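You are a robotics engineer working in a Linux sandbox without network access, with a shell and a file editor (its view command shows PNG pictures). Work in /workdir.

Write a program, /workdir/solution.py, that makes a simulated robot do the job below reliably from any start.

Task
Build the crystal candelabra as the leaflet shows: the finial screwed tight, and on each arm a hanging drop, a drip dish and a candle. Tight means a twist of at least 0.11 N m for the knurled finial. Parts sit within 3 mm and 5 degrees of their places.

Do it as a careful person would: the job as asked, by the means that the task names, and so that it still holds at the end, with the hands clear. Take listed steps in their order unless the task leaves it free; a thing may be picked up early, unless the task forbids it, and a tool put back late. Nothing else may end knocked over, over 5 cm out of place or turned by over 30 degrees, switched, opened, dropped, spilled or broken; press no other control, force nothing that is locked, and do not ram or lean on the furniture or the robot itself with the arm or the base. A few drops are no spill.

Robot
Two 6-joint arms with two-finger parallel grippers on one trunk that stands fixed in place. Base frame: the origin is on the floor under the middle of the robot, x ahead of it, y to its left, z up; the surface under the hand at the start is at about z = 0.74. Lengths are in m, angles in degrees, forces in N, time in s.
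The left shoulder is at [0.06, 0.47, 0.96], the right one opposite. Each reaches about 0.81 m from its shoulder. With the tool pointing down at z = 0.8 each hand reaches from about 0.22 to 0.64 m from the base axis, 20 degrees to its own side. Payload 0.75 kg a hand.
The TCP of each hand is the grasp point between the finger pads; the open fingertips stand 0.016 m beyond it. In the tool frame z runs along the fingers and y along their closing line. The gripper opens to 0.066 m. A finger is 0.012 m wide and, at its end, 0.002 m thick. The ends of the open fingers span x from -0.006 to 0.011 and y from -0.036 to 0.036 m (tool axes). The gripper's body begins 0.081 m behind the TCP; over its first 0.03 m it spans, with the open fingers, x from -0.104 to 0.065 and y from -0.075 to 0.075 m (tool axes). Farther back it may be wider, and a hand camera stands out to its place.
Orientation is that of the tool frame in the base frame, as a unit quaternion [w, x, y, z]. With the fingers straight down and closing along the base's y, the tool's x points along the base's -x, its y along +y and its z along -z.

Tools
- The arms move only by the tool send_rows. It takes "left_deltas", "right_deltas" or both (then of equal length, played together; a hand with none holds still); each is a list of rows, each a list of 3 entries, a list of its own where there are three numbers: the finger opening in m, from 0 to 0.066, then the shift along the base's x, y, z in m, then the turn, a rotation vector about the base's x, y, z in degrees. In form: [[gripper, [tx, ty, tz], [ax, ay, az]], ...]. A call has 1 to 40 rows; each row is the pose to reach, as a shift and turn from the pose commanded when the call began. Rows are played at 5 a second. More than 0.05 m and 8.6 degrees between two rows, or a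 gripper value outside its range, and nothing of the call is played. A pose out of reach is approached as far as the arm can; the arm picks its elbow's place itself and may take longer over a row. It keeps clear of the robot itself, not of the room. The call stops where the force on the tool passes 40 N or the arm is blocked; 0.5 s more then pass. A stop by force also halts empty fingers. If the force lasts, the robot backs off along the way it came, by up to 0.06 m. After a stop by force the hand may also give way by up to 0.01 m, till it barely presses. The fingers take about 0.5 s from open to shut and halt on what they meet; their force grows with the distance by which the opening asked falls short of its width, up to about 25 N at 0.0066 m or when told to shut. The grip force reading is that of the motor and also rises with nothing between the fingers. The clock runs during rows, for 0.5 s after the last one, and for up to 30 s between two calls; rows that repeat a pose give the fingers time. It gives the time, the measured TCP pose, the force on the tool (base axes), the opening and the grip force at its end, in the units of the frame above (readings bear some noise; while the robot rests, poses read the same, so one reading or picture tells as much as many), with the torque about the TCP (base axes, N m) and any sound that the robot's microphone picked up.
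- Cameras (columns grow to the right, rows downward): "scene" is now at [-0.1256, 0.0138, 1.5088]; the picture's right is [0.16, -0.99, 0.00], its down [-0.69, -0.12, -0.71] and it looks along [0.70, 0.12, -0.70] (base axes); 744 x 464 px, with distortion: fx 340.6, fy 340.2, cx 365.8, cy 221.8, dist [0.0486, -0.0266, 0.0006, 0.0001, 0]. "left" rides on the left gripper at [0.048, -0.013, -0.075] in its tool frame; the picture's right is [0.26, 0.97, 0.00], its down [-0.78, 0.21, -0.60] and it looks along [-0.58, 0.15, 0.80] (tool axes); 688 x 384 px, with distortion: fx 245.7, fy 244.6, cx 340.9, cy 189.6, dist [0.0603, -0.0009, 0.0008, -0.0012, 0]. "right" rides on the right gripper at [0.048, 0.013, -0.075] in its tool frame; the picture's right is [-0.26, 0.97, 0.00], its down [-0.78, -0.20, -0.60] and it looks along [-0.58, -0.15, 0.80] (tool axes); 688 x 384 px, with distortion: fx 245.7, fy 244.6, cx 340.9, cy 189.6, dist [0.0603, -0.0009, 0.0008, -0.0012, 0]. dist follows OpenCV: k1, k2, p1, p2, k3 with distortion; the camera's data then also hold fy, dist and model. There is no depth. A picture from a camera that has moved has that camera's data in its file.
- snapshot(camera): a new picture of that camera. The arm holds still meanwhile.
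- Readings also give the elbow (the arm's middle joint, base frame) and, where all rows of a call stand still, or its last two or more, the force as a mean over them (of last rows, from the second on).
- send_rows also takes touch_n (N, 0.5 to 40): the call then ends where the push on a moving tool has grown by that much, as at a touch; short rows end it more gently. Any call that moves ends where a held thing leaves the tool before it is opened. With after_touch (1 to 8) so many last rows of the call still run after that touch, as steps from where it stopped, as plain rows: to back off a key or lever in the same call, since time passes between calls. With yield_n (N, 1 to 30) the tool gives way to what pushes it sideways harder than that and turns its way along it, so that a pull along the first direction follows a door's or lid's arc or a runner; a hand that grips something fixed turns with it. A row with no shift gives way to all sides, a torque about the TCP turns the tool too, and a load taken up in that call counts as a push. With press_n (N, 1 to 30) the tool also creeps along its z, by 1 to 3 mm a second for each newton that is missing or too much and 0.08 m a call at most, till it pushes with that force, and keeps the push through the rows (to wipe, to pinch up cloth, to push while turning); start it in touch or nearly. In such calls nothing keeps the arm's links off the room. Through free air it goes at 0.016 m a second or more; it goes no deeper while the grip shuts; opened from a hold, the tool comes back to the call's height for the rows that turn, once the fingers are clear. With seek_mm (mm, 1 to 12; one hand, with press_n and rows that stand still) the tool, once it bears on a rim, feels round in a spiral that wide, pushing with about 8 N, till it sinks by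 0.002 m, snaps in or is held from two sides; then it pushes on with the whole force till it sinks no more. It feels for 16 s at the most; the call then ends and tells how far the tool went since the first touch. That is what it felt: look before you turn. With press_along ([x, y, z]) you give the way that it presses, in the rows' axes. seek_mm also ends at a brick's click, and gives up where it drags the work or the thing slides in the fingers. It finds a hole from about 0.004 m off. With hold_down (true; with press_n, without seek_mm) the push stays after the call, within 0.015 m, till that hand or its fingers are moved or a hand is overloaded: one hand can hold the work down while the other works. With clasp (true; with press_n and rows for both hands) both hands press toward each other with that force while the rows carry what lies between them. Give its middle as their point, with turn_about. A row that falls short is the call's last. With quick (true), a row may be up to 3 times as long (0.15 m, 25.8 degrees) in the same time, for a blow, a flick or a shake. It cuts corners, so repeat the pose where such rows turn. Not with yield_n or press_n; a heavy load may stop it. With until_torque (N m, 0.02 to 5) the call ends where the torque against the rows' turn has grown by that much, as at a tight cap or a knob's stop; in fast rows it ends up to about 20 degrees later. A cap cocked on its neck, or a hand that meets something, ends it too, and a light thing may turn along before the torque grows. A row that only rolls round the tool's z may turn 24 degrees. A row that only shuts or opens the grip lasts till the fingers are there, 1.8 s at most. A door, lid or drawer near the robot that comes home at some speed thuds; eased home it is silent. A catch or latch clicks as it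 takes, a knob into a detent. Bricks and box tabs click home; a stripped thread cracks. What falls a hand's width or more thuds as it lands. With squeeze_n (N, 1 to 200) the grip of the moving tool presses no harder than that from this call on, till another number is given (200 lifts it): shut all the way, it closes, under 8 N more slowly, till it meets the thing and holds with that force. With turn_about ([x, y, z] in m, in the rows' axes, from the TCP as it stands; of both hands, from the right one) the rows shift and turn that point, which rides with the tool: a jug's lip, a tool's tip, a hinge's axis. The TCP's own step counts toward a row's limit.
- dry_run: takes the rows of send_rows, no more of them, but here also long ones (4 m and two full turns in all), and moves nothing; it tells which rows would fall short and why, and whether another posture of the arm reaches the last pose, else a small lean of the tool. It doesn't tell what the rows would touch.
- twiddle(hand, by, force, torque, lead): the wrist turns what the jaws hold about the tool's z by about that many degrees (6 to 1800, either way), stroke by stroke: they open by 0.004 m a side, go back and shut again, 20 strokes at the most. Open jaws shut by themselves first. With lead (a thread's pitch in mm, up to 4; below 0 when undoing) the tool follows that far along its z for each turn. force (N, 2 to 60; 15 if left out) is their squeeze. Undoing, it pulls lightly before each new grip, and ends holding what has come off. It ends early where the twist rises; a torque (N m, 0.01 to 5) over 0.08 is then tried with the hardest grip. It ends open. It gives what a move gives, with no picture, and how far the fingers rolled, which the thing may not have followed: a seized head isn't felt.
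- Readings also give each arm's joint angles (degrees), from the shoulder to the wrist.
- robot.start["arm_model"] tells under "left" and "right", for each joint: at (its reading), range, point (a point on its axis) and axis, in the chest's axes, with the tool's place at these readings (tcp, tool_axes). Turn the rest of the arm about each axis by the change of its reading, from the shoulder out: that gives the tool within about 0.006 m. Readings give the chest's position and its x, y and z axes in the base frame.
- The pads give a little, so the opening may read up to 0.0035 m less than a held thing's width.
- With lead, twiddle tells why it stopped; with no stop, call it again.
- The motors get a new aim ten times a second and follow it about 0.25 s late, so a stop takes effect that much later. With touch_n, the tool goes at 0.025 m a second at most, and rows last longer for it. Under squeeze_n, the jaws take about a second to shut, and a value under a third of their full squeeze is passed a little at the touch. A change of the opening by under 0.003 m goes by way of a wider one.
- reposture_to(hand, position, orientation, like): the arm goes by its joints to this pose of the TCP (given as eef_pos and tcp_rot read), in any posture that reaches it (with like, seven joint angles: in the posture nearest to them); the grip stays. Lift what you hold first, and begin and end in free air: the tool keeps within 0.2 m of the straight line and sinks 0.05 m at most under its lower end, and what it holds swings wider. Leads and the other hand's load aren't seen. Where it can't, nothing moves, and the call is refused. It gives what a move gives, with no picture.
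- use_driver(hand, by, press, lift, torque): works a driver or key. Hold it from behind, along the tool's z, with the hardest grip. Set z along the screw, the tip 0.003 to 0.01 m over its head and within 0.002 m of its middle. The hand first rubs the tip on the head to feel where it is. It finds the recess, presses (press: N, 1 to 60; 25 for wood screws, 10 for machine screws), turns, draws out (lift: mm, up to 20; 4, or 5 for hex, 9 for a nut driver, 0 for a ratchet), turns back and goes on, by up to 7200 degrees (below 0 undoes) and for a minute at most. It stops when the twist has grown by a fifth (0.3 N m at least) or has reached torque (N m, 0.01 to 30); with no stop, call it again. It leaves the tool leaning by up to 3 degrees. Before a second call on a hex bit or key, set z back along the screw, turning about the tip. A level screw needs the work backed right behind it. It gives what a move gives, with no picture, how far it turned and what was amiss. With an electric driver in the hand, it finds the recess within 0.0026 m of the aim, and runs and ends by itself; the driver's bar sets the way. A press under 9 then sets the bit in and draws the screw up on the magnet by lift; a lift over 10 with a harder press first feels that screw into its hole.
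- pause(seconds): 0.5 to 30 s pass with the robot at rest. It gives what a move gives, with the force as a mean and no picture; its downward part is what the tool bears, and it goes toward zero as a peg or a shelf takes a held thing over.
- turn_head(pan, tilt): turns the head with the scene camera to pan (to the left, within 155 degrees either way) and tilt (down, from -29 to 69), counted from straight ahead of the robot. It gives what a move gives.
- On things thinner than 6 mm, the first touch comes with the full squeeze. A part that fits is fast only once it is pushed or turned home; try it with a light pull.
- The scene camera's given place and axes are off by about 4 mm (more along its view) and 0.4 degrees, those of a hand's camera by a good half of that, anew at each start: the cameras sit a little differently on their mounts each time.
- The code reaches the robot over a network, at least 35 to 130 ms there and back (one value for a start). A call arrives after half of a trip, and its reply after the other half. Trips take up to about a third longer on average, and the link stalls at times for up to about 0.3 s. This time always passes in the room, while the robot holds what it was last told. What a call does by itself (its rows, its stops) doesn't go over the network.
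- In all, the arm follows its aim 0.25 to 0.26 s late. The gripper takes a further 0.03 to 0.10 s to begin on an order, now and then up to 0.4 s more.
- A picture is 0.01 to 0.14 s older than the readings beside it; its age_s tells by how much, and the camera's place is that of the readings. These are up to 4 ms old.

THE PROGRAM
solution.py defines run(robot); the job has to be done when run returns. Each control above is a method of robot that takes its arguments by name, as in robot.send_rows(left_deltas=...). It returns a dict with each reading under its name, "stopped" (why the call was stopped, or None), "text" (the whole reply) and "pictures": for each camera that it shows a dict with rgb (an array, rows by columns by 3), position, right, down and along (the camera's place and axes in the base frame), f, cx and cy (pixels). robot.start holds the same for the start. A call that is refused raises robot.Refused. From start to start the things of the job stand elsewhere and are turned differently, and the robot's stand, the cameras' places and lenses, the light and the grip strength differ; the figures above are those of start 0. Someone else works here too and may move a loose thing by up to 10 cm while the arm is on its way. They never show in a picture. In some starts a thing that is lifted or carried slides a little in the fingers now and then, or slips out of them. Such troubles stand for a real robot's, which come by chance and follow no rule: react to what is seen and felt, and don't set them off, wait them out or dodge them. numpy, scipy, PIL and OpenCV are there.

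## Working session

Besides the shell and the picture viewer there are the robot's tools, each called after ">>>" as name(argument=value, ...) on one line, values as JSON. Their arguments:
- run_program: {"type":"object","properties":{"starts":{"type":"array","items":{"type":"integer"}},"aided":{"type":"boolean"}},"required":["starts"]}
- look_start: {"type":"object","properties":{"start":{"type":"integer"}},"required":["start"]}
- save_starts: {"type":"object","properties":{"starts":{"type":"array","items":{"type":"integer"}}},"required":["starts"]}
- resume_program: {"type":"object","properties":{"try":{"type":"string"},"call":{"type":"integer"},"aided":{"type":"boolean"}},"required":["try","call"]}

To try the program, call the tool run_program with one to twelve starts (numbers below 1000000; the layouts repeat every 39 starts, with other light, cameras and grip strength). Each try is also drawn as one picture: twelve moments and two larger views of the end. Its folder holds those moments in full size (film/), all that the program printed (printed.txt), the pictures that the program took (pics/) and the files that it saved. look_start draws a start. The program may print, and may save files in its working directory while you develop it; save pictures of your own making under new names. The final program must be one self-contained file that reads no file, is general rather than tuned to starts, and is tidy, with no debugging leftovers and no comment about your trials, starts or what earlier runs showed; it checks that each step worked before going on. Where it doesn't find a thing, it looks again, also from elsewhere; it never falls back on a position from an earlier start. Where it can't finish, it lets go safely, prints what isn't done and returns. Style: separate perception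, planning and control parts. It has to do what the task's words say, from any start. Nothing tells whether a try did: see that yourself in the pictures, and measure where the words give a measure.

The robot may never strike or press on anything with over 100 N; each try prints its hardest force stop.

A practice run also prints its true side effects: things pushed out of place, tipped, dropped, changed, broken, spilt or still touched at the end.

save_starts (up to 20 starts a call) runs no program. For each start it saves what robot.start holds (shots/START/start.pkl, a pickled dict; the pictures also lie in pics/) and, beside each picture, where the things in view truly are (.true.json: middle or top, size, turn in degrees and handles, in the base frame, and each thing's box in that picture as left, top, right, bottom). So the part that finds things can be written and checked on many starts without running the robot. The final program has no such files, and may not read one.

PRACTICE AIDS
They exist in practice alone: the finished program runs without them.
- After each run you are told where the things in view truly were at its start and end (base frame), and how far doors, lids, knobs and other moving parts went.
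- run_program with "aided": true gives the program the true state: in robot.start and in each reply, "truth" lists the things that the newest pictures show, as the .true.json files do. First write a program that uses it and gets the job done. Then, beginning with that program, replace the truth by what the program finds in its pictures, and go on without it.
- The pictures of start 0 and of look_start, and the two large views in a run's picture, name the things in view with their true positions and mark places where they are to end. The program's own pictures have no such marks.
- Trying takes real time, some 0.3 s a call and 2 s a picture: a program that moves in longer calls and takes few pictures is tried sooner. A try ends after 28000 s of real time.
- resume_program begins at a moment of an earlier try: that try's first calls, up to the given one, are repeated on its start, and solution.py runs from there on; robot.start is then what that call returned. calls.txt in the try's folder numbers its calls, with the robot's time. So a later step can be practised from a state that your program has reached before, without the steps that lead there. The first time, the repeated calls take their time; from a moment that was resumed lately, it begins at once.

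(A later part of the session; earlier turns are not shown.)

```bash
cd /workdir; cat src/50_planning.py
```

```text
# ======================================================================================================================
# Planning
# ======================================================================================================================

STANDOFF = 0.06  # how far behind a grasp the hand waits and looks
LIFT = 0.05
HANDOVER_COST, RELAY_COST = 2.5, 8  # of changing the grasp in the air, and by way of the table
DRAG = 25  # N, about what it takes to slide the stand


def backed(tools, distance):
    return shifted(tools, -distance * tools[..., :3, 2])


def shortfall(value, wanted):
    """Nothing where the value is as wanted, and up to 1 as it falls to zero."""
    return np.clip(1 - value / wanted, 0, 1)


@dataclass
class Choice:
    cost: float
    limb: Limb
    grasp: Grasp
    tool: np.ndarray  # where the tool is when it grips or lets go
    seat: object = None


@dataclass(eq=False)
class Seat:
    """A place for a part on the stand or on an arm."""
    kind: Kind
    base: Body
    local: np.ndarray
    part: Body = None
    penalty: float = 0.0

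    @property
    def frame(self):
        return self.base.frame @ self.local


class Placing:
    """A held part on its way into a seat, as both are now believed to be."""

    def __init__(self, body, choice):
        self.body, self.seat = body, choice.seat
        self.spin = inverse(self.seat.frame) @ choice.tool @ body.local

    def tool(self, offset):
        """The tool frame that puts the part at this offset from its seat."""
        return self.seat.frame @ pose(offset) @ self.spin @ inverse(self.body.local)

    @property
    def tip(self):
        """The part's leading end in the tool frame."""
        return apply(self.body.local, TIPS[self.body.kind])

    @property
    def way(self):
        first, last = WAYS_IN[self.body.kind]
        return self.seat.frame[:3, :3] @ unit(last - first)

    @property
    def offset(self):
        tip = TIPS[self.body.kind]
        return apply(inverse(self.seat.frame) @ self.body.frame, tip) - tip

    @property
    def beyond(self):
        return self.seat.frame[:3, :3] @ (self.offset - WAYS_IN[self.body.kind][0])

    @property
    def depth(self):
        """How far the leading end has gone into its opening."""
        return self.beyond @ self.way

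    @property
    def aside(self):
        return self.beyond - self.depth * self.way


class Room:
    """Free space: over the table, off the robot's mounts, and not far outside the area between robot and work."""
    CORNER, STEP, SHAPE = np.array([-0.3, -1.0]), 0.01, (130, 200)

    def __init__(self):
        self.area, self.inside, self.floor = np.zeros(self.SHAPE, np.uint8), None, TABLE

    def cover(self, points):
        points = np.r_[points, [shoulder(side) for side in SIDES]]
        cells = np.rint((points[:, :2] - self.CORNER) / self.STEP).astype(np.int32)
        cv2.fillConvexPoly(self.area, cv2.convexHull(cells[:, ::-1].copy()), 1)
        self.inside = self.STEP * (ndimage.distance_transform_edt(self.area) - ndimage.distance_transform_edt(1 - self.area))

    def distance(self, points):
        x, y, z = points.T
        cells = np.clip(np.rint((points[:, :2] - self.CORNER) / self.STEP).astype(int), 0, np.array(self.SHAPE) - 1)
        zone = self.inside[cells[:, 0], cells[:, 1]] + np.minimum(0.04 + 0.5 * (z - TABLE), 0.12)
        platform = np.maximum(x - 0.18, z - 0.85)
        mounts = np.maximum(np.hypot(x - 0.06, np.abs(y) - 0.47) - 0.11, z - 1.0)
        return np.min([z - self.floor, zone, platform, mounts], axis=0)


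class Planner:
    """Chooses grasps and collision-free ways in the world as it is believed to be."""

    def __init__(self, world, room):
        self.world, self.room, self.failures = world, room, []

    def held_by(self, limb):
        return next((body for body in self.world.bodies if body.parent is limb), None)

    def solids(self, limb=None, skip=()):
        return [(body.kind, body.frame) for body in self.world.bodies if body not in skip and body.root is not limb]

    @staticmethod
    def gaps(centres, radii, solids, room=None):
        """For each set of spheres, the least gap to the solids and the room; wide gaps are not told exactly."""
        points, radii = centres.reshape(-1, 3), np.broadcast_to(radii, centres.shape[:-1]).ravel()
        gaps = np.full(len(points), 0.03) if room is None else room.distance(points) - radii
        low, high, squares = points.min(0), points.max(0), (points ** 2).sum(1)
        for kind, frame in solids:
            middle, reach = apply(frame, kind.mesh.middle), kind.mesh.radius + 0.03 + radii.max()
            if (middle > low - reach).all() and (middle < high + reach).all():
                near = np.flatnonzero(squares - 2 * points @ middle + middle @ middle < reach ** 2)
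                gaps[near] = np.minimum(gaps[near], kind.distance(apply(inverse(frame), points[near])) - radii[near])
        return gaps.reshape(centres.shape[:-1]).min(-1)

    def arm_gaps(self, limb, joints, opening, solids):
        """The arm's least gap to the room, the solids and its own forearm, for an array of postures."""
        centres, radii = limb.spheres(joints, opening)
        own = np.linalg.norm(centres[..., -7:-3, :] - centres[..., -11:-10, :], axis=-1).min(-1) - 0.066
        return np.minimum(self.gaps(centres, radii, solids, self.room), np.where(own > 0, 1, own))

    def travel_gaps(self, limb, joints, opening):
        """The least gap of the arm and its load to everything, the other arm included."""
        solids, held = self.solids(limb), self.held_by(limb)
        gaps = self.arm_gaps(limb, joints, opening, solids)
        centres, radii = limb.spheres(joints, opening)
        if held is not None:
            load = apply(limb.linkage(joints)[0] @ held.local, held.kind.shell)
            gaps = np.minimum(gaps, self.gaps(load, 0.002, solids, self.room))
            centres, radii = np.concatenate([centres, load[:, ::3]], 1), np.r_[radii, np.full(load[:, ::3].shape[1], 0.008)]
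        other = self.other(limb)
        return np.minimum(gaps, sphere_gaps(centres, radii, *other.spheres(other.joints, other.opening)))

    def other(self, limb):
        return next(other for other in self.world.limbs.values() if other is not limb)

    def way_out(self, limb, joints, opening, random):
        """Postures that lead in small steps from a narrow place into the open."""
        trail, gap = [joints], self.travel_gaps(limb, joints[None], opening)[0]
        while gap < 0.028 and len(trail) < 14:
            tool = limb.linkage(trail[-1])[0]
            steps = np.c_[0.009 * unit(random.normal(size=(60, 3)) + 0.5 * Z), 0.02 * random.normal(size=(60, 3))]
            steps = np.r_[steps, [np.r_[0.009 * way, 0, 0, 0] for way in (Z, -tool[:3, 2])]]
            options, room = limb.joints_for(np.array([nudged(tool, step) for step in steps]))
            gaps = np.where(room > min(joint_room(joints), 0) - 1, self.travel_gaps(limb, options, opening), -1)
            best = np.argmax(np.minimum(gaps, 0.03) + 0.2 * steps[:, :3] @ unit(Z - tool[:3, 2]))
            if gaps[best] < gap - 0.0015:
                break
            gap = gaps[best]
            trail.append(options[best])
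        return np.array(trail[1:]).reshape(-1, 6)

    def posts(self, limb, goal, opening):
        """Free postures for a way to be strung from: start, goal, ways out of both, and detours."""
        start, random = limb.joints, np.random.default_rng(len(self.failures))
        trails = [self.way_out(limb, end, opening, random) for end in (start, goal)]
        shares = np.r_[np.zeros(40), np.ones(40), random.uniform(size=60)][:, None]
        rise, fold = random.uniform(2, 36, len(shares)), random.uniform(-0.5, 1.5, len(shares))
        detours = np.c_[0 * rise, -rise, fold * rise, 0 * rise, (1 - fold) * rise, 0 * rise]
        detours += random.normal(size=detours.shape) * [0.25, 0, 0, 0.4, 0.5, 0.3] * rise[:, None]
        detours = np.clip(start + shares * (goal - start) + detours, JOINT_LOW + 2, JOINT_HIGH - 2)
        tools = limb.linkage(np.array([start, goal] + [trail[-1] for trail in trails if len(trail)]))[0][:, None]
        ways = np.r_[[Z], turns_about(2, np.arange(0, 360, 60)) @ (0.9, 0, 0.45)]
        exits = [exit for far in (0.04, 0.11) for exit in (shifted(tools, far * ways), backed(tools, far))]
        exits, room = limb.joints_for(np.concatenate(exits, 1).reshape(-1, 4, 4))
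        others = np.r_[exits[room > 0], detours]
        return np.concatenate([[start, goal], *trails, others[self.travel_gaps(limb, others, opening) > 0.012]])

    def route(self, limb, goal, opening):
        """Postures that lead to the goal with room to spare, or None. Near its ends a way may be as narrow as they are."""
        posts = self.posts(limb, goal, opening)
        gaps, ends = self.travel_gaps(limb, posts, opening), limb.spheres(posts[:2], opening)[0][:, [0, -11]]
        if gaps[1] < -0.003:
            return None
        lengths = np.linalg.norm((posts[:, None] - posts) * [9, 9, 6, 3, 3, 1.5], axis=-1) * MM + 0.04
        linked = (gaps[:, None] > 0.028) | (lengths <= np.sort(lengths, axis=1)[:, :12].max(1, keepdims=True))
        linked[:2, :2] = linked[:2, gaps > 0.028] = True

        @cache
        def clearance(a, b):
            joints = np.linspace(posts[a], posts[b], 2 + int(lengths[a, b] / 0.012))
            gone = np.linalg.norm(limb.spheres(joints, opening)[0][:, None, [0, -11]] - ends, axis=-1).max(-1)
            return self.travel_gaps(limb, joints, opening), gone

        def clear(a, b, margin, growth):
            found, gone = clearance(min(a, b), max(a, b))
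            return (found >= np.minimum((np.minimum(gaps - 0.002, 0.6 * gaps)[:2] + growth * gone).min(1), margin)).all()

        for margin, growth in ((0.025, 0.15), (0.015, 0.08), (0.009, 0.03)):
            graph = lengths * (linked & linked.T)
            for _ in range(600):
                before = dijkstra(graph, indices=1, return_predecessors=True)[1]
                if before[0] < 0:
                    break
                path = [0]
                while path[-1] != 1:
                    path.append(before[path[-1]])
                blocked = [(a, b) for a, b in zip(path, path[1:]) if not clear(a, b, margin, growth)]
                if not blocked:
                    return posts[path[1:]]
                for a, b in blocked:
                    graph[a, b] = graph[b, a] = 0
        return None

    def rate(self, limb, grasps, frame, kind, stages, solids):
        """The cost of each grasp at each spin of a part at this frame; stages(tools) lists the frames to pass."""
        tools = frame @ kind.spins @ np.array([grasp.frame for grasp in grasps])[:, None]
        joints, room = limb.joints_for(np.array(stages(tools)))
        swing = np.abs(joints - joints[0]).max((0, -1))
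        room = np.where(swing < 45, room.min(0), -1)
        gaps = np.full(room.shape, -1.0)
        openings = np.array([grasp.opening for grasp in grasps])[:, None]
        for opening in np.unique(openings):
            chosen = np.argwhere((room > 1) & (openings == opening))
            gaps[tuple(chosen.T)] = 1
            for stage in joints:
                if len(chosen):
                    which = tuple(chosen.T)
                    gaps[which] = np.minimum(gaps[which], self.arm_gaps(limb, stage[which], opening, solids))
                    chosen = chosen[gaps[which] > 0.001]
        costs = (np.array([grasp.cost for grasp in grasps])[:, None] + 3 * shortfall(gaps, 0.012) ** 2
                 + 2 * shortfall(room, 14) ** 2 + swing / 40 + 0.4 * (1 + tools[..., 2, 2]) + 0.6 * np.maximum(tools[..., 2, 0], 0))
        return np.where(gaps > 0.001, costs, np.inf), tools

    def best_spins(self, limb, grasps, costs, tools, seat=None):
        return [Choice(row.min(), limb, grasp, frames[row.argmin()], seat) for grasp, row, frames in zip(grasps, costs, tools)]

    def pickings(self, limb, body):
        """For each grasp of the body's kind, the best way to take the body up with it."""
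        def stages(tools):
            return [tools, backed(tools, 0.025), backed(tools, STANDOFF), shifted(tools, LIFT * Z)]
        grasps = body.kind.grasps
        return self.best_spins(limb, grasps, *self.rate(limb, grasps, body.frame, body.kind, stages, self.solids(limb, [body])))

    def placings(self, limb, kind, grasps, seats, solids):
        """For each grasp, the best way to put a part held so onto one of the seats."""
        options, camera = [], inverse(self.world.cameras[limb.side].local)
        tips = apply(camera @ inverse(np.array([grasp.frame for grasp in grasps])), TIPS[kind][None])[:, 0]
        unseen = ramp((np.abs(tips[:, :2]) / np.maximum(tips[:, 2:], MM) / [1.4, 0.78]).max(1), 0.6, 1)
        extra = (np.array([grasp.handicap for grasp in grasps]) + 1.2 * unseen)[:, None]
        for seat in seats:
            def stages(tools):
                return ([tools, backed(tools, 0.02), backed(tools, 0.05)]
                        + [shifted(tools, seat.frame[:3, :3] @ offset) for offset in (short_of(kind, WAITING), WAYS_IN[kind].mean(0))])
            costs, tools = self.rate(limb, grasps, seat.frame, kind, stages, solids)
            options.append(self.best_spins(limb, grasps, costs + extra + seat.penalty, tools, seat))
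        return [min(row, key=lambda choice: choice.cost) for row in zip(*options)]

    def worth(self, kind, seats, solids, passes=2):
        """For each limb and grasp, the cost still to come once the part is held so, with up to so many hand-overs."""
        direct = {limb: np.array([choice.cost for choice in self.placings(limb, kind, kind.grasps, seats, solids)])
                  for limb in self.world.limbs.values()}

        def by_handover(later):
            chosen = np.r_[np.argsort(later)[:20], np.argsort(later)[20:120:4]]
            return HANDOVER_COST + kind.costs + np.min([np.where(kind.partners(k), later[k], np.inf) for k in chosen], axis=0)
        worth = direct
        for _ in range(passes):
            worth = {limb: np.minimum(direct[limb], by_handover(worth[self.other(limb)])) for limb in direct}
        return worth

    def best_picks(self, bodies, seats):
        """Ways to take up one of these loose parts for one of the seats, if any, as (choice, body), the cheapest first."""
        kind, options = bodies[0].kind, []
        worth = self.worth(kind, seats, self.solids(skip=bodies if len(bodies) == 1 else ())) if seats else {}
        for body, limb in itertools.product(bodies, self.world.limbs.values()):
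            for choice, later in zip(self.pickings(limb, body), worth.get(limb, kind.costs)):
                choice.cost += min(later, RELAY_COST) + self.grudge(choice, body)
                if np.isfinite(choice.cost):
                    options.append((choice, body))
        return sorted(options, key=lambda option: option[0].cost)

    def grudge(self, choice, body):
        """A cost for each earlier failure with much the same tool frame on this kind of part."""
        return sum(1.5 for kind, tool in self.failures if kind is body.kind and length(tool[:3, 3] - choice.tool[:3, 3]) < 0.02
                   and tool[:3, 2] @ choice.tool[:3, 2] > 0.95 and abs(tool[:3, 1] @ choice.tool[:3, 1]) > 0.9)

    def outlook(self, frame):
        """How hard the hardest seats would be to reach with the stand at this frame."""
        stand = Body(STAND, frame)
        solids = [(body.kind, body.frame) for body in self.world.all(ARM_BOARD, CANDLE_BOARD, CANDLE)]
        solids += [(STAND, frame), (COLUMN, frame @ SEATS[COLUMN])]
        if self.gaps(apply(frame @ np.array(SOCKETS), ARM.shell), 0, solids[:-2]).min() < 0.02:
            return np.inf

        def cost(kind, local):
            grasps = [SCREWING] if kind is FINIAL else kind.grasps
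            return min(choice.cost for limb in self.world.limbs.values()
                       for choice in self.placings(limb, kind, grasps, [Seat(kind, stand, local)], solids))
        total = 3 * cost(FINIAL, SEATS[FINIAL])
        solids += [(ARM, frame @ socket) for socket in SOCKETS]
        return total + sum(cost(kind, socket @ SEATS[kind]) for kind in (DROP, DISH) for socket in SOCKETS)

    def in_the_way(self, stand, goal):
        """The loose parts that the stand would meet on its way to the goal."""
        track = np.linspace(stand.frame[:2, 3], goal[:2, 3], 12)
        return [body for body in self.world.all(*PARTS) if body.parent is None
                and np.linalg.norm(apply(body.frame, body.kind.shell)[:, None, :2] - track, axis=-1)[:, 1:].min() < FOOT + 0.006]

    def stand_goal(self, stand):
        """Where the stand should be for all seats to be within easy reach; None if it will do where it is."""
        here = self.outlook(stand.frame)
        if here < 9:
            return None
        boards = self.world.all(ARM_BOARD, CANDLE_BOARD)
        front = max(0.245, min(apply(board.frame, board.kind.mesh.vertices)[:, 0].min() for board in boards))
        shifts = np.array(list(itertools.product(np.arange(-0.27, 0.01, 0.015), np.arange(-0.15, 0.151, 0.015), [0])))
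        places = stand.frame[:3, 3] + shifts
        tracks = stand.frame[:3, 3] + shifts[:, None] * np.linspace(0.25, 1, 7)[:, None]
        beside = np.min([np.linalg.norm(np.maximum(np.abs(apply(inverse(board.frame), tracks)[..., :2]) - BOARD_HALF, 0),
                                        axis=-1).min(1) for board in boards], axis=0) - FOOT
        reach = np.min([np.linalg.norm((places - shoulder(side))[:, :2], axis=1) for side in SIDES], axis=0)
        effort = 5 * np.linalg.norm(shifts, axis=1) + 3 * shortfall(beside, 0.025) + 20 * np.maximum(0.36 - places[:, 0], 0)
        guess = effort + 80 * np.maximum(reach - 0.535, 0) + 25 * np.maximum(places[:, 0] - 0.36, 0)
        chosen = np.flatnonzero((beside > 0.008) & (places[:, 0] - FOOT > front))
        options = [(here - 2.5, None)]
        for k in chosen[np.argsort(guess[chosen])][:24:3]:
            goal = shifted(stand.frame, shifts[k])
            options.append((self.outlook(goal) + effort[k] + 2 * len(self.in_the_way(stand, goal)), goal))
        return min(options, key=lambda option: option[0])[1]

    def stand_holds(self, stand, goal):
        """Ways to grip the stand's stem that last all the way to the goal, the cheapest first."""
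        shift, options = goal[:3, 3] - stand.frame[:3, 3], []

        def stages(tools):
            return [tools, backed(tools, STANDOFF), shifted(tools, shift / 2), shifted(tools, shift + 0.03 * unit(shift)),
                    backed(shifted(tools, shift), STANDOFF)]
        for limb in self.world.limbs.values():
            costs, tools = self.rate(limb, STAND.grasps, stand.frame, STAND, stages, self.solids(skip=[stand]))
            options += self.best_spins(limb, STAND.grasps, costs, tools)
        options = [choice for choice in options if np.isfinite(choice.cost)]
        for choice in options:
            arm = choice.limb.side, choice.limb.joints_for(choice.tool)[0], PAD
            lag = np.radians(strain(*arm, DRAG * unit(shift))) @ levers(*arm)
            choice.cost += self.grudge(choice, stand) + (length(lag) / 0.04) ** 2
        return sorted(options, key=lambda choice: choice.cost)

    def resting_places(self, limb, body, shun, seats):
        """Tool frames that set the held body down, turned as it is, away from the shunned points and handy for the seats."""
        points = apply(body.frame, body.kind.shell)
        shifts = np.array(list(itertools.product(*[np.arange(-0.3, 0.31, 0.03)] * 2, [0])))
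        shifts = shifts[(np.linalg.norm((body.middle + shifts)[:, None, :2] - shun[:, :2], axis=-1) > 0.19).all(1)
                        & self.world.on_the_table(points + shifts[:, None]).all(1)]
        floors = self.world.floor(points + shifts[:, None])
        shifts[:, 2] = floors.max(1) + 0.002 - points[:, 2].min()
        shifts = shifts[np.ptp(floors, axis=1) == 0]
        joints, room = limb.joints_for(shifted(limb.frame, shifts))
        shifts, joints = shifts[room > 8], joints[room > 8]
        if not len(shifts):
            return []
        solids = self.solids(limb)
        free = np.minimum(self.gaps(points + shifts[:, None] + 0.02 * Z, 0, solids) - 0.012,
                          self.arm_gaps(limb, joints, WIDE_OPEN, solids)) > 0.003
        shifts = shifts[free][np.argsort(np.linalg.norm(shifts[free], axis=1))]
        places = [Body(body.kind, frame) for frame in distinct(body.kind, shifted(body.frame, shifts), 0.08, 16)]
        if seats and places:
            places = list(dict.fromkeys(place for _, place in self.best_picks(places, seats)))
        return [place.frame @ inverse(body.local) for place in places[:5]]

    def handover(self, giver, body, worth):
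        """The cheapest way to pass the held body on: the taker's choice and the giver's tool frame, or None."""
        taker, kind, held = self.other(giver), body.kind, inverse(body.local)
        mine = hand_spheres(giver.opening + 0.01)
        mine = np.concatenate([np.c_[apply(backed(held, back), mine[:, :3]), mine[:, 3]] for back in (0, 0.03)])
        options = []
        for index in np.argsort(worth)[:min(120, np.isfinite(worth).sum())]:
            grasp = kind.grasps[index]
            tools, yours = kind.spins @ grasp.frame, hand_spheres(grasp.opening)
            gaps = np.min([sphere_gaps(apply(backed(tools, back), yours[:, :3]), yours[:, 3], mine[:, :3], mine[:, 3])
                           for back in (0, 0.03)], axis=0)
            costs = worth[index] + 3 * shortfall(gaps, 0.014) ** 2 + 0.5 * (1 + tools[:, :3, 2] @ held[:3, 2])
            options += [(costs[k], index, tools[k]) for k in np.argsort(costs)[:3] if gaps[k] > 0.003]
        best = None
        for cost, index, tool in sorted(options, key=lambda option: option[0])[:40]:
            if best is not None and cost + 0.5 > best[0].cost:
                break
            extra, frame = self.meeting(giver, body, tool, kind.grasps[index])
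            if np.isfinite(extra) and (best is None or cost + extra < best[0].cost):
                best = Choice(cost + extra, taker, kind.grasps[index], frame @ tool), frame @ held
        return best

    def meeting(self, giver, body, tool, grasp):
        """Where a part is best held out for the other hand, whose tool is given in the part's frame."""
        taker, held = self.other(giver), inverse(body.local)
        across = unit(held[:3, 2] - tool[:3, 2])
        toward = unit(shoulder(taker.side) - shoulder(giver.side))
        turns = (turns_about(2, np.array([-20, 0, 20]))[:, None, None] @ turns_about(0, np.array([-25, 0, 25]))[:, None]
                 @ turns_about(1, np.arange(0, 360, 30)) @ aligning(across, toward)).reshape(-1, 3, 3)
        spots = np.array(list(itertools.product((0.36, 0.45), (-0.2, -0.1, 0, 0.1, 0.2), (0.93, 1.02, 1.12))))
        frames = pose(spots[:, None] - turns @ body.kind.mesh.middle, turns).reshape(-1, 4, 4)
        hands = [(giver, held, giver.opening + 0.016), (taker, tool, grasp.opening)]
        solved = [limb.joints_for(np.array([frames @ local, backed(frames @ local, STANDOFF)])) for limb, local, _ in hands]
        room = np.min([np.where(np.abs(joints[1] - joints[0]).max(1) < 35, room.min(0), -1) for joints, room in solved], axis=0)
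        costs = 2 * shortfall(room, 20) ** 2 + 2 * (frames[:, 2, 3] - 0.9)
        costs += np.abs(solved[0][0][0] - giver.joints).max(1) / 400
        chosen = np.argsort(np.where(room > 3, costs, np.inf))[:min(150, (room > 3).sum())]
        if not len(chosen):
            return np.inf, None
        solids = self.solids(giver)
        gaps = np.min([self.arm_gaps(limb, joints[:, chosen], opening, solids).min(0)
                       for (limb, _, opening), (joints, _) in zip(hands, solved)]
                      + [self.gaps(apply(frames[chosen], body.kind.shell), 0, solids, self.room)], axis=0)
        costs = np.where(gaps > 0.02, costs[chosen], np.inf)
        return costs.min(), frames[chosen[costs.argmin()]]

    def screwings(self, finial):
        """For each hand that can, a way to grip the finial from above with the wrist in its middle; the best first."""
        def stages(tools):
            return [tools, backed(tools, 0.05)]
        options = []
        for limb in self.world.limbs.values():
            costs, tools = self.rate(limb, [SCREWING], finial.frame, FINIAL, stages, self.solids(skip=[finial]))
            costs += np.abs(limb.joints_for(tools)[0][..., 5]) / 100
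            options += self.best_spins(limb, [SCREWING], costs, tools)
        return sorted([choice for choice in options if np.isfinite(choice.cost)], key=lambda choice: choice.cost)

    def swing(self, limb, axis, way):
        """Tool frames in which the hand swings its load about the z of a frame, one way (+1 or -1), as far as it can."""
        tools = axis @ pose(turn=turns_about(2, way * np.arange(0, 46, 3))) @ inverse(axis) @ limb.frame
        joints, room = limb.joints_for(tools)
        free = ((room > min(room[0], 2) - 1) & (np.abs(joints - joints[0]).max(1) < 50)
                & (self.arm_gaps(limb, joints, limb.opening, self.solids(limb)) > 0.001))
        return tools[:max(np.cumprod(free).sum(), 1)]

    def roll_range(self, limb, skip):
        """How far the wrist can roll either way, from its middle, without the hand meeting anything."""
        rolls = np.arange(10, 131, 10)
        joints = np.tile(limb.joints, (2, len(rolls), 1))
        joints[..., 5] = [rolls, -rolls]
        free = (self.arm_gaps(limb, joints, 0.045, self.solids(skip=skip)) > 0.008).all(0)
        return max(10 * np.cumprod(free).sum() - 10, 40)

    def viewpoint(self, limb, point, distance, avoid=()):
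        """A free posture from which the hand's camera sees the point well, from a new direction; or None."""
        mount = self.world.cameras[limb.side].local
        leans, turns, rolls = np.meshgrid([10, 25, 40, 55], np.arange(0, 360, 20), np.arange(0, 360, 45))
        turn = turns_about(2, turns.ravel()) @ turns_about(1, 180 - leans.ravel()) @ turns_about(2, rolls.ravel())
        sight = unit(mount[:3, 2] - 0.35 * mount[:3, 1])  # the picture's upper half is free of the fingers
        tools = pose(point - turn @ (mount[:3, 3] + distance * sight), turn)
        joints, room = limb.joints_for(tools)
        sights = turn @ sight
        costs = shortfall(room, 15) + np.abs((joints - limb.joints) * [1, 1, 1, 0.5, 0.5, 0.3]).max(1) / 100
        costs += 3 * np.maximum(sights[:, 2] + 0.8, 0) + sum(4 * ramp(sights @ other, 0.75, 1) for other in avoid)
        chosen = np.argsort(np.where(room > 3, costs, np.inf))[:min(80, (room > 3).sum())]
        if not len(chosen):
            return None
        eyes = apply(tools[chosen], mount[None, :3, 3])
        lines = point + (eyes - point) * np.linspace(0.3, 0.9, 12)[:, None]
        costs = costs[chosen] + 2 * shortfall(self.gaps(lines, 0, self.solids(limb)), 0.015)
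        costs = np.where(self.travel_gaps(limb, joints[chosen], WIDE_OPEN) > 0.025, costs, np.inf)
        return joints[chosen[costs.argmin()]] if np.isfinite(costs.min()) else None
```

```bash
cd /workdir; cat src/00_head.py src/20_models.py
```

```text
"""Builds the crystal candelabra with two arms, three cameras and 3-D models of the parts.

The file has four parts: shared geometry, perception, planning and control, and ends with the job itself.
Lengths are in metres and angles in degrees, except in the part drawings, which are in millimetres.
"""
import itertools
from dataclasses import dataclass, field, replace
from functools import cache, cached_property

import cv2
import numpy as np
from scipy import ndimage
from scipy.linalg import block_diag
from scipy.sparse.csgraph import dijkstra
from scipy.spatial.transform import Rotation

cv2.setNumThreads(1)


# ======================================================================================================================
# Models of the parts
# ======================================================================================================================

TABLE = 0.74
BOARD_TOP, BOARD_HALF = TABLE + 0.014, np.array([0.12, 0.16])
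FOOT = 0.08  # the radius of the stand's marble foot
BRASS, PINK, BLUE, OAK, CREAM, MARBLE, GLASS, SHADE = range(8)
PAD = np.array([0.0035, 0, 0.008])  # where a gripped spot lies in the tool frame
WIDE_OPEN = 0.066


@dataclass
class Grasp:
    frame: np.ndarray  # the tool in the part's frame
    width: float
    cost: float = 0.0
    axis: np.ndarray = None  # the way in which the gripped stretch runs, in the part's frame
    handicap: float = 0.0  # a further cost for putting the part in, where it may twist in the fingers

    @property
    def opening(self):
        return min(self.width + 0.018, WIDE_OPEN)


def grasps_at(spot, width, leans, cost=0.0, axis=Z, turns=(0,), pad=PAD, handicap=0.0):
    """Grasps across a stretch of a part; a lean of 0 comes down its axis and a turn of 0 closes along y."""
    found = []
    for lean, turn, roll in itertools.product(leans, turns, (0, 180)):
        tool = aligning(Z, axis) @ about(Z, turn) @ about(Y, 180 - lean) @ about(Z, roll)
        found.append(Grasp(pose(np.array(spot) * MM - tool @ pad, tool), width * MM, cost, unit(axis), handicap))
    return found


@dataclass(eq=False)
class Kind:
    name: str
    mesh: Mesh
    round: bool = True
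    count: int = 1
    lying: float = 90  # the tilt of a round part that has fallen over
    holds: list = field(default_factory=list)

    @property
    def material(self):
        return self.mesh.material[0]

    @cached_property
    def grasps(self):
        """The holds in which only the pads touch the part."""
        def gap(grasp, opening, back):
            spheres = hand_spheres(opening)
            return (self.distance(apply(grasp.frame, spheres[:, :3] - back * Z)) - spheres[:, 3]).min()
        return [grasp for grasp in self.holds if gap(grasp, grasp.width, 0) > -0.0025
                and min(gap(grasp, grasp.opening, back) for back in (0, 0.012, 0.025, 0.04)) > 0.002]

    @cached_property
    def costs(self):
        return np.array([grasp.cost for grasp in self.grasps])

    @property
    def spins(self):
        """The turns that leave the part looking the same."""
        return pose(turn=turns_about(2, np.arange(0, 360 if self.round else 1, 15)))

    @cached_property
    def holding_hands(self):
        """The middles of the gripper's spheres in each grasp."""
        return np.array([apply(grasp.frame, hand_spheres(grasp.width + 0.01)[:, :3]) for grasp in self.grasps])

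    @cache
    def partners(self, index):
        """Which grasps leave room for the other hand to take the part over with this one."""
        grasp = self.grasps[index]
        spheres = hand_spheres(grasp.opening)
        return np.any([sphere_gaps(self.holding_hands, spheres[:, 3], centres, spheres[:, 3]) > 0.005
                       for centres in apply(self.spins[::2] @ grasp.frame, spheres[:, :3])], axis=0)

    @cached_property
    def core(self):
        """Points just inside the part, where it has its main colour."""
        points, materials, normals = self.surface
        points = (points - 0.0015 * normals)[materials == self.material]
        points = points[np.unique(np.floor(points / 0.008), axis=0, return_index=True)[1]]
        return points[::1 + len(points) // 90]

    @cached_property
    def resting_turns(self):
        """Ways in which the part may lie about."""
        if not self.round:
            return Rotation.random(2500, random_state=0).as_matrix()
        tilts = turns_about(0, np.array([0, 15, 30, 180] if self.lying == 180 else [0, self.lying, 180]))
        headings = turns_about(2, np.arange(0, 360, 20))
        return (headings[:, None, None] @ tilts[:, None] @ headings[::3]).reshape(-1, 3, 3)

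    @property
    def wobble(self):
        """How much a search may turn the part about the room's axes, in radians."""
        return [0.15] * 3 if not self.round or self.lying == 180 else [0, 0, 0.25]

    @cached_property
    def surface(self):
        """Points strewn densely over the surface, with the material and the normal at each."""
        corners = self.mesh.vertices[self.mesh.faces]
        area = np.linalg.norm(np.cross(corners[:, 1] - corners[:, 0], corners[:, 2] - corners[:, 0]), axis=1) / 2
        random = np.random.default_rng(0)
        faces = random.choice(len(area), int(2.5 * area.sum() / self.cell ** 2), p=area / area.sum())
        points = np.einsum("nk,nki->ni", random.dirichlet(np.ones(3), len(faces)), corners[faces])
        return points, self.mesh.material[faces], self.mesh.normals[faces]

    @property
    def cell(self):
        return 0.0015 if self.mesh.radius < 0.1 else 0.003

    @cached_property
    def shell(self):
        """A few surface points that stand for the part where it moves."""
        points = self.surface[0]
        return points[np.unique(np.floor(points / 0.011), axis=0, return_index=True)[1]]

    @cached_property
    def distances(self):
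        points = self.surface[0]
        corner = points.min(0) - 0.012
        cells = tuple(np.rint((points - corner) / self.cell).astype(int).T)
        nearest = np.full(np.rint((points.max(0) + 0.012 - corner) / self.cell).astype(int) + 1, -1, np.int32)
        nearest[cells] = np.arange(len(points))
        hits = nearest[tuple(ndimage.distance_transform_edt(nearest < 0, return_distances=False, return_indices=True))]
        centres = np.moveaxis(np.indices(nearest.shape, np.float32), 0, -1) * self.cell + corner.astype(np.float32)
        gap = np.linalg.norm(centres - points.astype(np.float32)[hits], axis=-1)
        return corner, np.where(ndimage.binary_fill_holes(nearest >= 0) & (nearest < 0), -gap, gap)

    def distance(self, points):
        """The distance from the part to points in its frame; an underestimate far away."""
        corner, grid = self.distances
        place = (points - corner) / self.cell
        inside = np.clip(place, 0, np.array(grid.shape) - 1)
        near = grid[tuple(np.moveaxis(np.rint(inside).astype(int), -1, 0))]
        beyond = np.linalg.norm(place - inside, axis=-1) * self.cell
        return np.where(beyond > 0, np.hypot(near, beyond), near)


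def fork():
    outline = [(81, -10), (138.2, -10), (138.2, -2.7), (121.7, -2.7), (121.7, 2.7), (138.2, 2.7), (138.2, 10), (81, 10)]
    vertices, faces, _ = skin([[(x, y, z) for x, y in outline] for z in (17.4, 20.3)], BRASS)
    lid = np.array([(0, 1, 2), (0, 2, 3), (0, 3, 4), (0, 4, 7), (4, 5, 6), (4, 6, 7)])
    return vertices, np.r_[faces, lid[:, ::-1], lid + 8], BRASS


def board(*blocks):
    return Mesh(box((-120, 120), (-160, 160), (0, 14), BLUE),
                *[box((x - half, x + half), (y - half, y + half), (13, top), OAK) for x, y, half, top in blocks])


LEANS = range(0, 181, 15)
SIDEWAYS = range(30, 151, 15)
ALL_ROUND = range(0, 360, 30)

STAND = Kind("stand", Mesh(
    lathe([(0, 0), (80, 0), (80, 22.7), (74.9, 26.2), (0, 26.2)], MARBLE, sides=48),
    lathe([(33.4, 25), (33.4, 29.9), (10.9, 47.3), (8.9, 54.9), (15.6, 67), (9, 79.8), (12.2, 85.7), (33.7, 90.8),
           (39.8, 97.1), (39.8, 119), (0, 119)], BRASS, sides=36),
    lathe([(3.7, 118), (3.7, 235), (0, 235)], BRASS, sides=12),
    *[slab([(7.1, 4, 118.5), (7.1, 4, 119.05), (0, 0, 119.05)], SHADE, (26, 0, 0), turn) for turn in (0, 120, 240)]),
    round=False, holds=grasps_at((0, 0, 55), 27, range(55, 81, 5), turns=range(0, 360, 15), pad=PAD - 0.004 * Z)
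    + grasps_at((0, 0, 67), 31, range(55, 81, 5), turns=range(0, 360, 15), pad=PAD - 0.004 * Z))
COLUMN = Kind("column", Mesh(
    lathe([(4.6, 0), (12.8, 0), (13.8, 5.1), (9, 14.8), (9.2, 31.5), (16.5, 57.6), (16.5, 71.1), (9.4, 92), (11.9, 105),
           (4.6, 105), (4.6, 0)], PINK)),
    holds=grasps_at((0, 0, 64), 33, LEANS) + grasps_at((0, 0, 23), 18, range(60, 121, 15), 1.0))
SCREWING = grasps_at((0, 0, 9.5), 26.4, [0], pad=0.007 * Z)[0]  # along the axis, so that the wrist's roll turns the finial
FINIAL = Kind("finial", Mesh(
    lathe([(0, 0), (13.2, 0), (13.2, 15.8), (7.8, 19.8), (0, 19.8)], BRASS),
    lathe([(7.8, 19.8), (14, 30), (11, 39), (0, 50)], GLASS, sides=12)),
    holds=[SCREWING] + grasps_at((0, 0, 9.5), 26.4, LEANS[1:], 0.4) + grasps_at((0, 0, 30), 27, SIDEWAYS, 3.0))
ARM = Kind("arm", Mesh(
    box((-7.1, 7.1), (-3.3, 3.3), (-19, 0), BRASS),
    box((-6.7, 6.7), (-5.8, 5.8), (0, 19), BRASS),
    tube([(0, 18), (0.3, 34.2), (5.5, 42.1), (18.6, 44.1), (29.7, 41), (35.5, 33.2), (40.7, -1.9), (45.5, -8.8),
          (53.3, -12.5), (68, -12.4), (76.1, -7.5), (80, 0.1), (80.2, 24.6)], 4.8, BRASS),
    lathe([(0, 23.6), (6, 23.6), (19, 32.8), (19, 35.5), (14.5, 35.5), (13.5, 61.4), (11.2, 61.4), (11.2, 39.3),
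           (0, 39.3)], BRASS, (80.2, 0, 0)),
    fork()), round=False, count=3,
    holds=grasps_at((80.2, 0, 48), 28, range(0, 136, 15), 0.3, turns=(90, 270))
    + grasps_at((80.2, 0, 48), 28, range(0, 136, 15), 0.3, turns=(60, 120, 240, 300), handicap=1.6)
    + grasps_at((80.2, 0, 48), 28, range(0, 136, 15), 0.5, turns=(0, 30, 150, 180, 210, 330), handicap=5)
    + grasps_at((37, 0, 24), 9.6, range(0, 136, 15), 1.0, axis=(-0.15, 0, 1), turns=ALL_ROUND, handicap=5)
    + grasps_at((14, 0, 44), 9.6, range(0, 91, 15), 1.0, turns=(0, 180), handicap=6)
    + grasps_at((0, 0, 12), 11.6, range(0, 136, 15), 0.6, turns=(0, 90, 180, 270), handicap=1))
DROP = Kind("drop", Mesh(
    lathe([(0, 65.1), (2.1, 65.1), (7.4, 66.9), (7.4, 78), (5.6, 80), (0, 80)], BRASS, sides=16),
    lathe([(1.4, 47), (1.4, 66)], BRASS, sides=10),
    lathe([(0, 0), (9, 14), (9, 30), (3, 48), (0, 48)], GLASS, sides=12)), count=3,
    holds=grasps_at((0, 0, 73), 14.8, range(0, 136, 15), pad=PAD + 0.002 * Z) + grasps_at((0, 0, 24), 18, range(60, 181, 15), 1.0))
DISH = Kind("dish", Mesh(
    lathe([(14.8, 0), (19, 0), (26.8, 5.1), (27.5, 14), (25.5, 14), (24.4, 7.8), (14.8, 2.8), (14.8, 0)], PINK, sides=32)),
    count=3, lying=180, holds=grasps_at((0, 0, 10), 54.5, LEANS))
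CANDLE = Kind("candle", Mesh(lathe([(0, 0), (10.8, 0), (9.2, 112.9), (3, 121.9), (0, 121.9)], CREAM)), count=3,
              holds=grasps_at((0, 0, 95), 19, range(0, 121, 15), 0.3) + grasps_at((0, 0, 60), 20, SIDEWAYS)
              + grasps_at((0, 0, 25), 21, range(60, 181, 15), 0.5))
ARM_BOARD = Kind("arm board", board(*[(-30, y, 13.9, 48.7) for y in (-100, 0, 100)]), round=False)
CANDLE_BOARD = Kind("candle board", board(*[(x, -110, 15.9, 48.7) for x in (-80, 0, 80)],
                                          *[(x, 100, 17.2, 34.7) for x in (-80, 0, 80)]), round=False)

PARTS = (COLUMN, FINIAL, ARM, DROP, DISH, CANDLE)
HOLDERS = {ARM: [pose((-0.03, y, 0.0487), about(Y, 3)) for y in (-0.1, 0, 0.1)],
           DROP: [pose((x, -0.11, 0.014)) for x in (-0.08, 0, 0.08)],
           CANDLE: [pose((x, 0.1, 0.014)) for x in (-0.08, 0, 0.08)]}

# Where the parts belong: column, finial and arms in the stand's frame, the others in their arm's.
SOCKETS = [pose(turn=about(Z, turn)) @ pose((0.026, 0, 0.1174)) for turn in (0, 120, 240)]
SEATS = {COLUMN: pose((0, 0, 0.119)), FINIAL: pose((0, 0, 0.2316)), DROP: pose((0.125, 0, -0.045)),
         DISH: pose((0.0802, 0, 0.0355)), CANDLE: pose((0.0802, 0, 0.0393))}
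# Offsets from the seat: where the part first meets its counterpart, and where its straight way in ends.
WAYS_IN = {kind: np.array(way) * MM for kind, way in {
    COLUMN: [(0, 0, 116), (0, 0, 0)], FINIAL: [(0, 0, 3.4), (0, 0, 0)], ARM: [(0, 0, 19.8), (0, 0, 0)],
    DROP: [(14.6, 0, 9), (0, 0, 9)], DISH: [(0, 0, 25.9), (0, 0, 0)], CANDLE: [(0, 0, 22.1), (0, 0, 0)]}.items()}
WAITING = 0.017  # how far before its counterpart a part is held for a last look
THREAD, PITCH = 0.0076, 0.00125  # how far the finial goes down its thread from there, in all and per turn
TIPS = {kind: np.zeros(3) for kind in PARTS} | {ARM: -0.019 * Z, DROP: 0.058 * Z}  # what meets the counterpart first


def short_of(kind, distance):
    """The offset from the seat at which a part is that far from meeting its counterpart."""
    first, last = WAYS_IN[kind]
    return first + distance * unit(first - last)


# ======================================================================================================================
# Model of the robot
# ======================================================================================================================

SIDES = ("left", "right")
JOINT_LOW = np.array([-120, -100, 17, -170, 22, -170])
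JOINT_HIGH = np.array([120, 66, 160, 170, 115, 170])
UPPER_ARM, FOREARM, HAND = np.array([0.06, 0, 0.3]), 0.3, 0.2
STRETCHED = 17  # the elbow reads about 11 degrees when the arm is straight
FINGER_TIP = 0.0143
STIFFNESS = np.array([155, 320, 230, 80, 50, 15])  # of the joints, in N m per radian
PAD_STIFFNESS = 11  # of a gripped part against twisting, in N m per radian


def shoulder(side):
    return np.array([0.06, 0.47 if side == "left" else -0.47, 0.96])


def handedness(side):
    return -1 if side == "left" else 1


def turns_about(axis, degrees):
    """Rotation matrices about axis 0, 1 or 2 for an array of angles."""
    c, s = np.cos(np.radians(degrees)), np.sin(np.radians(degrees))
    i, j = (axis + 1) % 3, (axis + 2) % 3
    matrix = np.zeros(np.shape(degrees) + (3, 3))
    matrix[..., axis, axis] = 1
    matrix[..., i, i], matrix[..., i, j], matrix[..., j, i], matrix[..., j, j] = c, -s, s, c
    return matrix


def linkage(side, joints):
    """The tool frames and the elbows for an array of six joint angles each."""
    q = np.moveaxis(np.asarray(joints, float), -1, 0)
    sign = handedness(side)
    upper = turns_about(2, sign * q[0]) @ turns_about(1, q[1])
    lower = upper @ turns_about(1, q[2] - 90)
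    tool = lower @ turns_about(0, sign * q[3]) @ turns_about(1, q[4]) @ turns_about(0, sign * q[5]) @ turns_about(1, 90)
    elbow = shoulder(side) + upper @ UPPER_ARM
    return pose(elbow + FOREARM * lower[..., 0] + HAND * tool[..., 2], tool), elbow


def forward(side, joints):
    return linkage(side, joints)[0]


def joints_for(side, tools):
    """The joint angles for an array of tool frames, and by how many degrees they keep within their limits."""
    wrist = tools[..., :3, 3] - HAND * tools[..., :3, 2] - shoulder(side)
    upper, crook = length(UPPER_ARM), np.degrees(np.arctan2(UPPER_ARM[0], UPPER_ARM[2]))
    reach = np.linalg.norm(wrist, axis=-1)
    arc = lambda cosine: np.degrees(np.arccos(np.clip(cosine, -1, 1)))
    swing = np.degrees(np.arctan2(wrist[..., 1], wrist[..., 0]))
    lift = arc(wrist[..., 2] / reach) - arc((upper ** 2 + reach ** 2 - FOREARM ** 2) / (2 * upper * reach)) - crook
    bend = 180 + crook - arc((upper ** 2 + FOREARM ** 2 - reach ** 2) / (2 * upper * FOREARM))
    rest = np.swapaxes(turns_about(2, swing) @ turns_about(1, lift + bend - 90), -1, -2) @ tools[..., :3, :3]
    twist = np.degrees(np.arctan2(rest[..., 1, 2], -rest[..., 2, 2]))
    roll = np.degrees(np.arctan2(rest[..., 0, 1], -rest[..., 0, 0]))
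    sign = handedness(side)
    joints = np.stack([sign * swing, lift, bend, sign * twist, arc(rest[..., 0, 2]), sign * roll], -1)
    return joints, joint_room(joints)


def joint_room(joints):
    return np.minimum(joints - JOINT_LOW, JOINT_HIGH - joints).min(-1)


def levers(side, joints, point):
    """How a point of the tool moves for a radian of each joint: 6 x 3."""
    points = apply(forward(side, joints + np.r_[np.zeros((1, 6)), 0.01 * np.eye(6)]), point[None])[:, 0]
    return (points[1:] - points[0]) / np.radians(0.01)


def strain(side, joints, point, force):
    """By how many degrees the joints must be led on for a point of the tool to push with this force."""
    return np.degrees(levers(side, joints, point) @ force / STIFFNESS)


def finger_section(z):
    """The least and greatest x and y of a finger at the tool's z; y counts outward from the jaw's opening."""
    back = np.minimum((FINGER_TIP - z) / 0.07, 1)
    return tuple(MM * (tip + back * (root - tip)) for tip, root in ((-1, -25), (9, 23), (0, 6.5), (2, 31)))


def finger_spheres():
    spheres = []
    for z in np.array([13.5, 9, 3, -4, -12, -21, -32, -45, -60]) * MM:
        x0, x1, y0, y1 = finger_section(z)
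        radius = (y1 - y0) / 2
        spheres += [(x, y0 + radius, z, radius + 0.02 * (FINGER_TIP - z)) for x in np.linspace(x0 + radius, x1 - radius, 3)]
    return np.array(spheres)


FINGER = finger_spheres()
HOUSING = MM * np.array([(x, y, -94, 25) for x in (-11, 11) for y in (-56, -28, 0, 28, 56)]
                        + [(48, -10, -86, 20), (48, 10, -86, 20), (-48, 0, -122, 25), (-87, 0, -117, 37),
                           (0, 0, -135, 36), (0, 0, -168, 36), (0, 0, -200, 38)])


def hand_spheres(opening):
    """Spheres (x, y, z, radius) that cover the gripper, in the tool frame; the fingers' come first."""
    finger = FINGER + [0, opening / 2, 0, 0]
    return np.r_[finger, finger * [1, -1, 1, 1], HOUSING]
```

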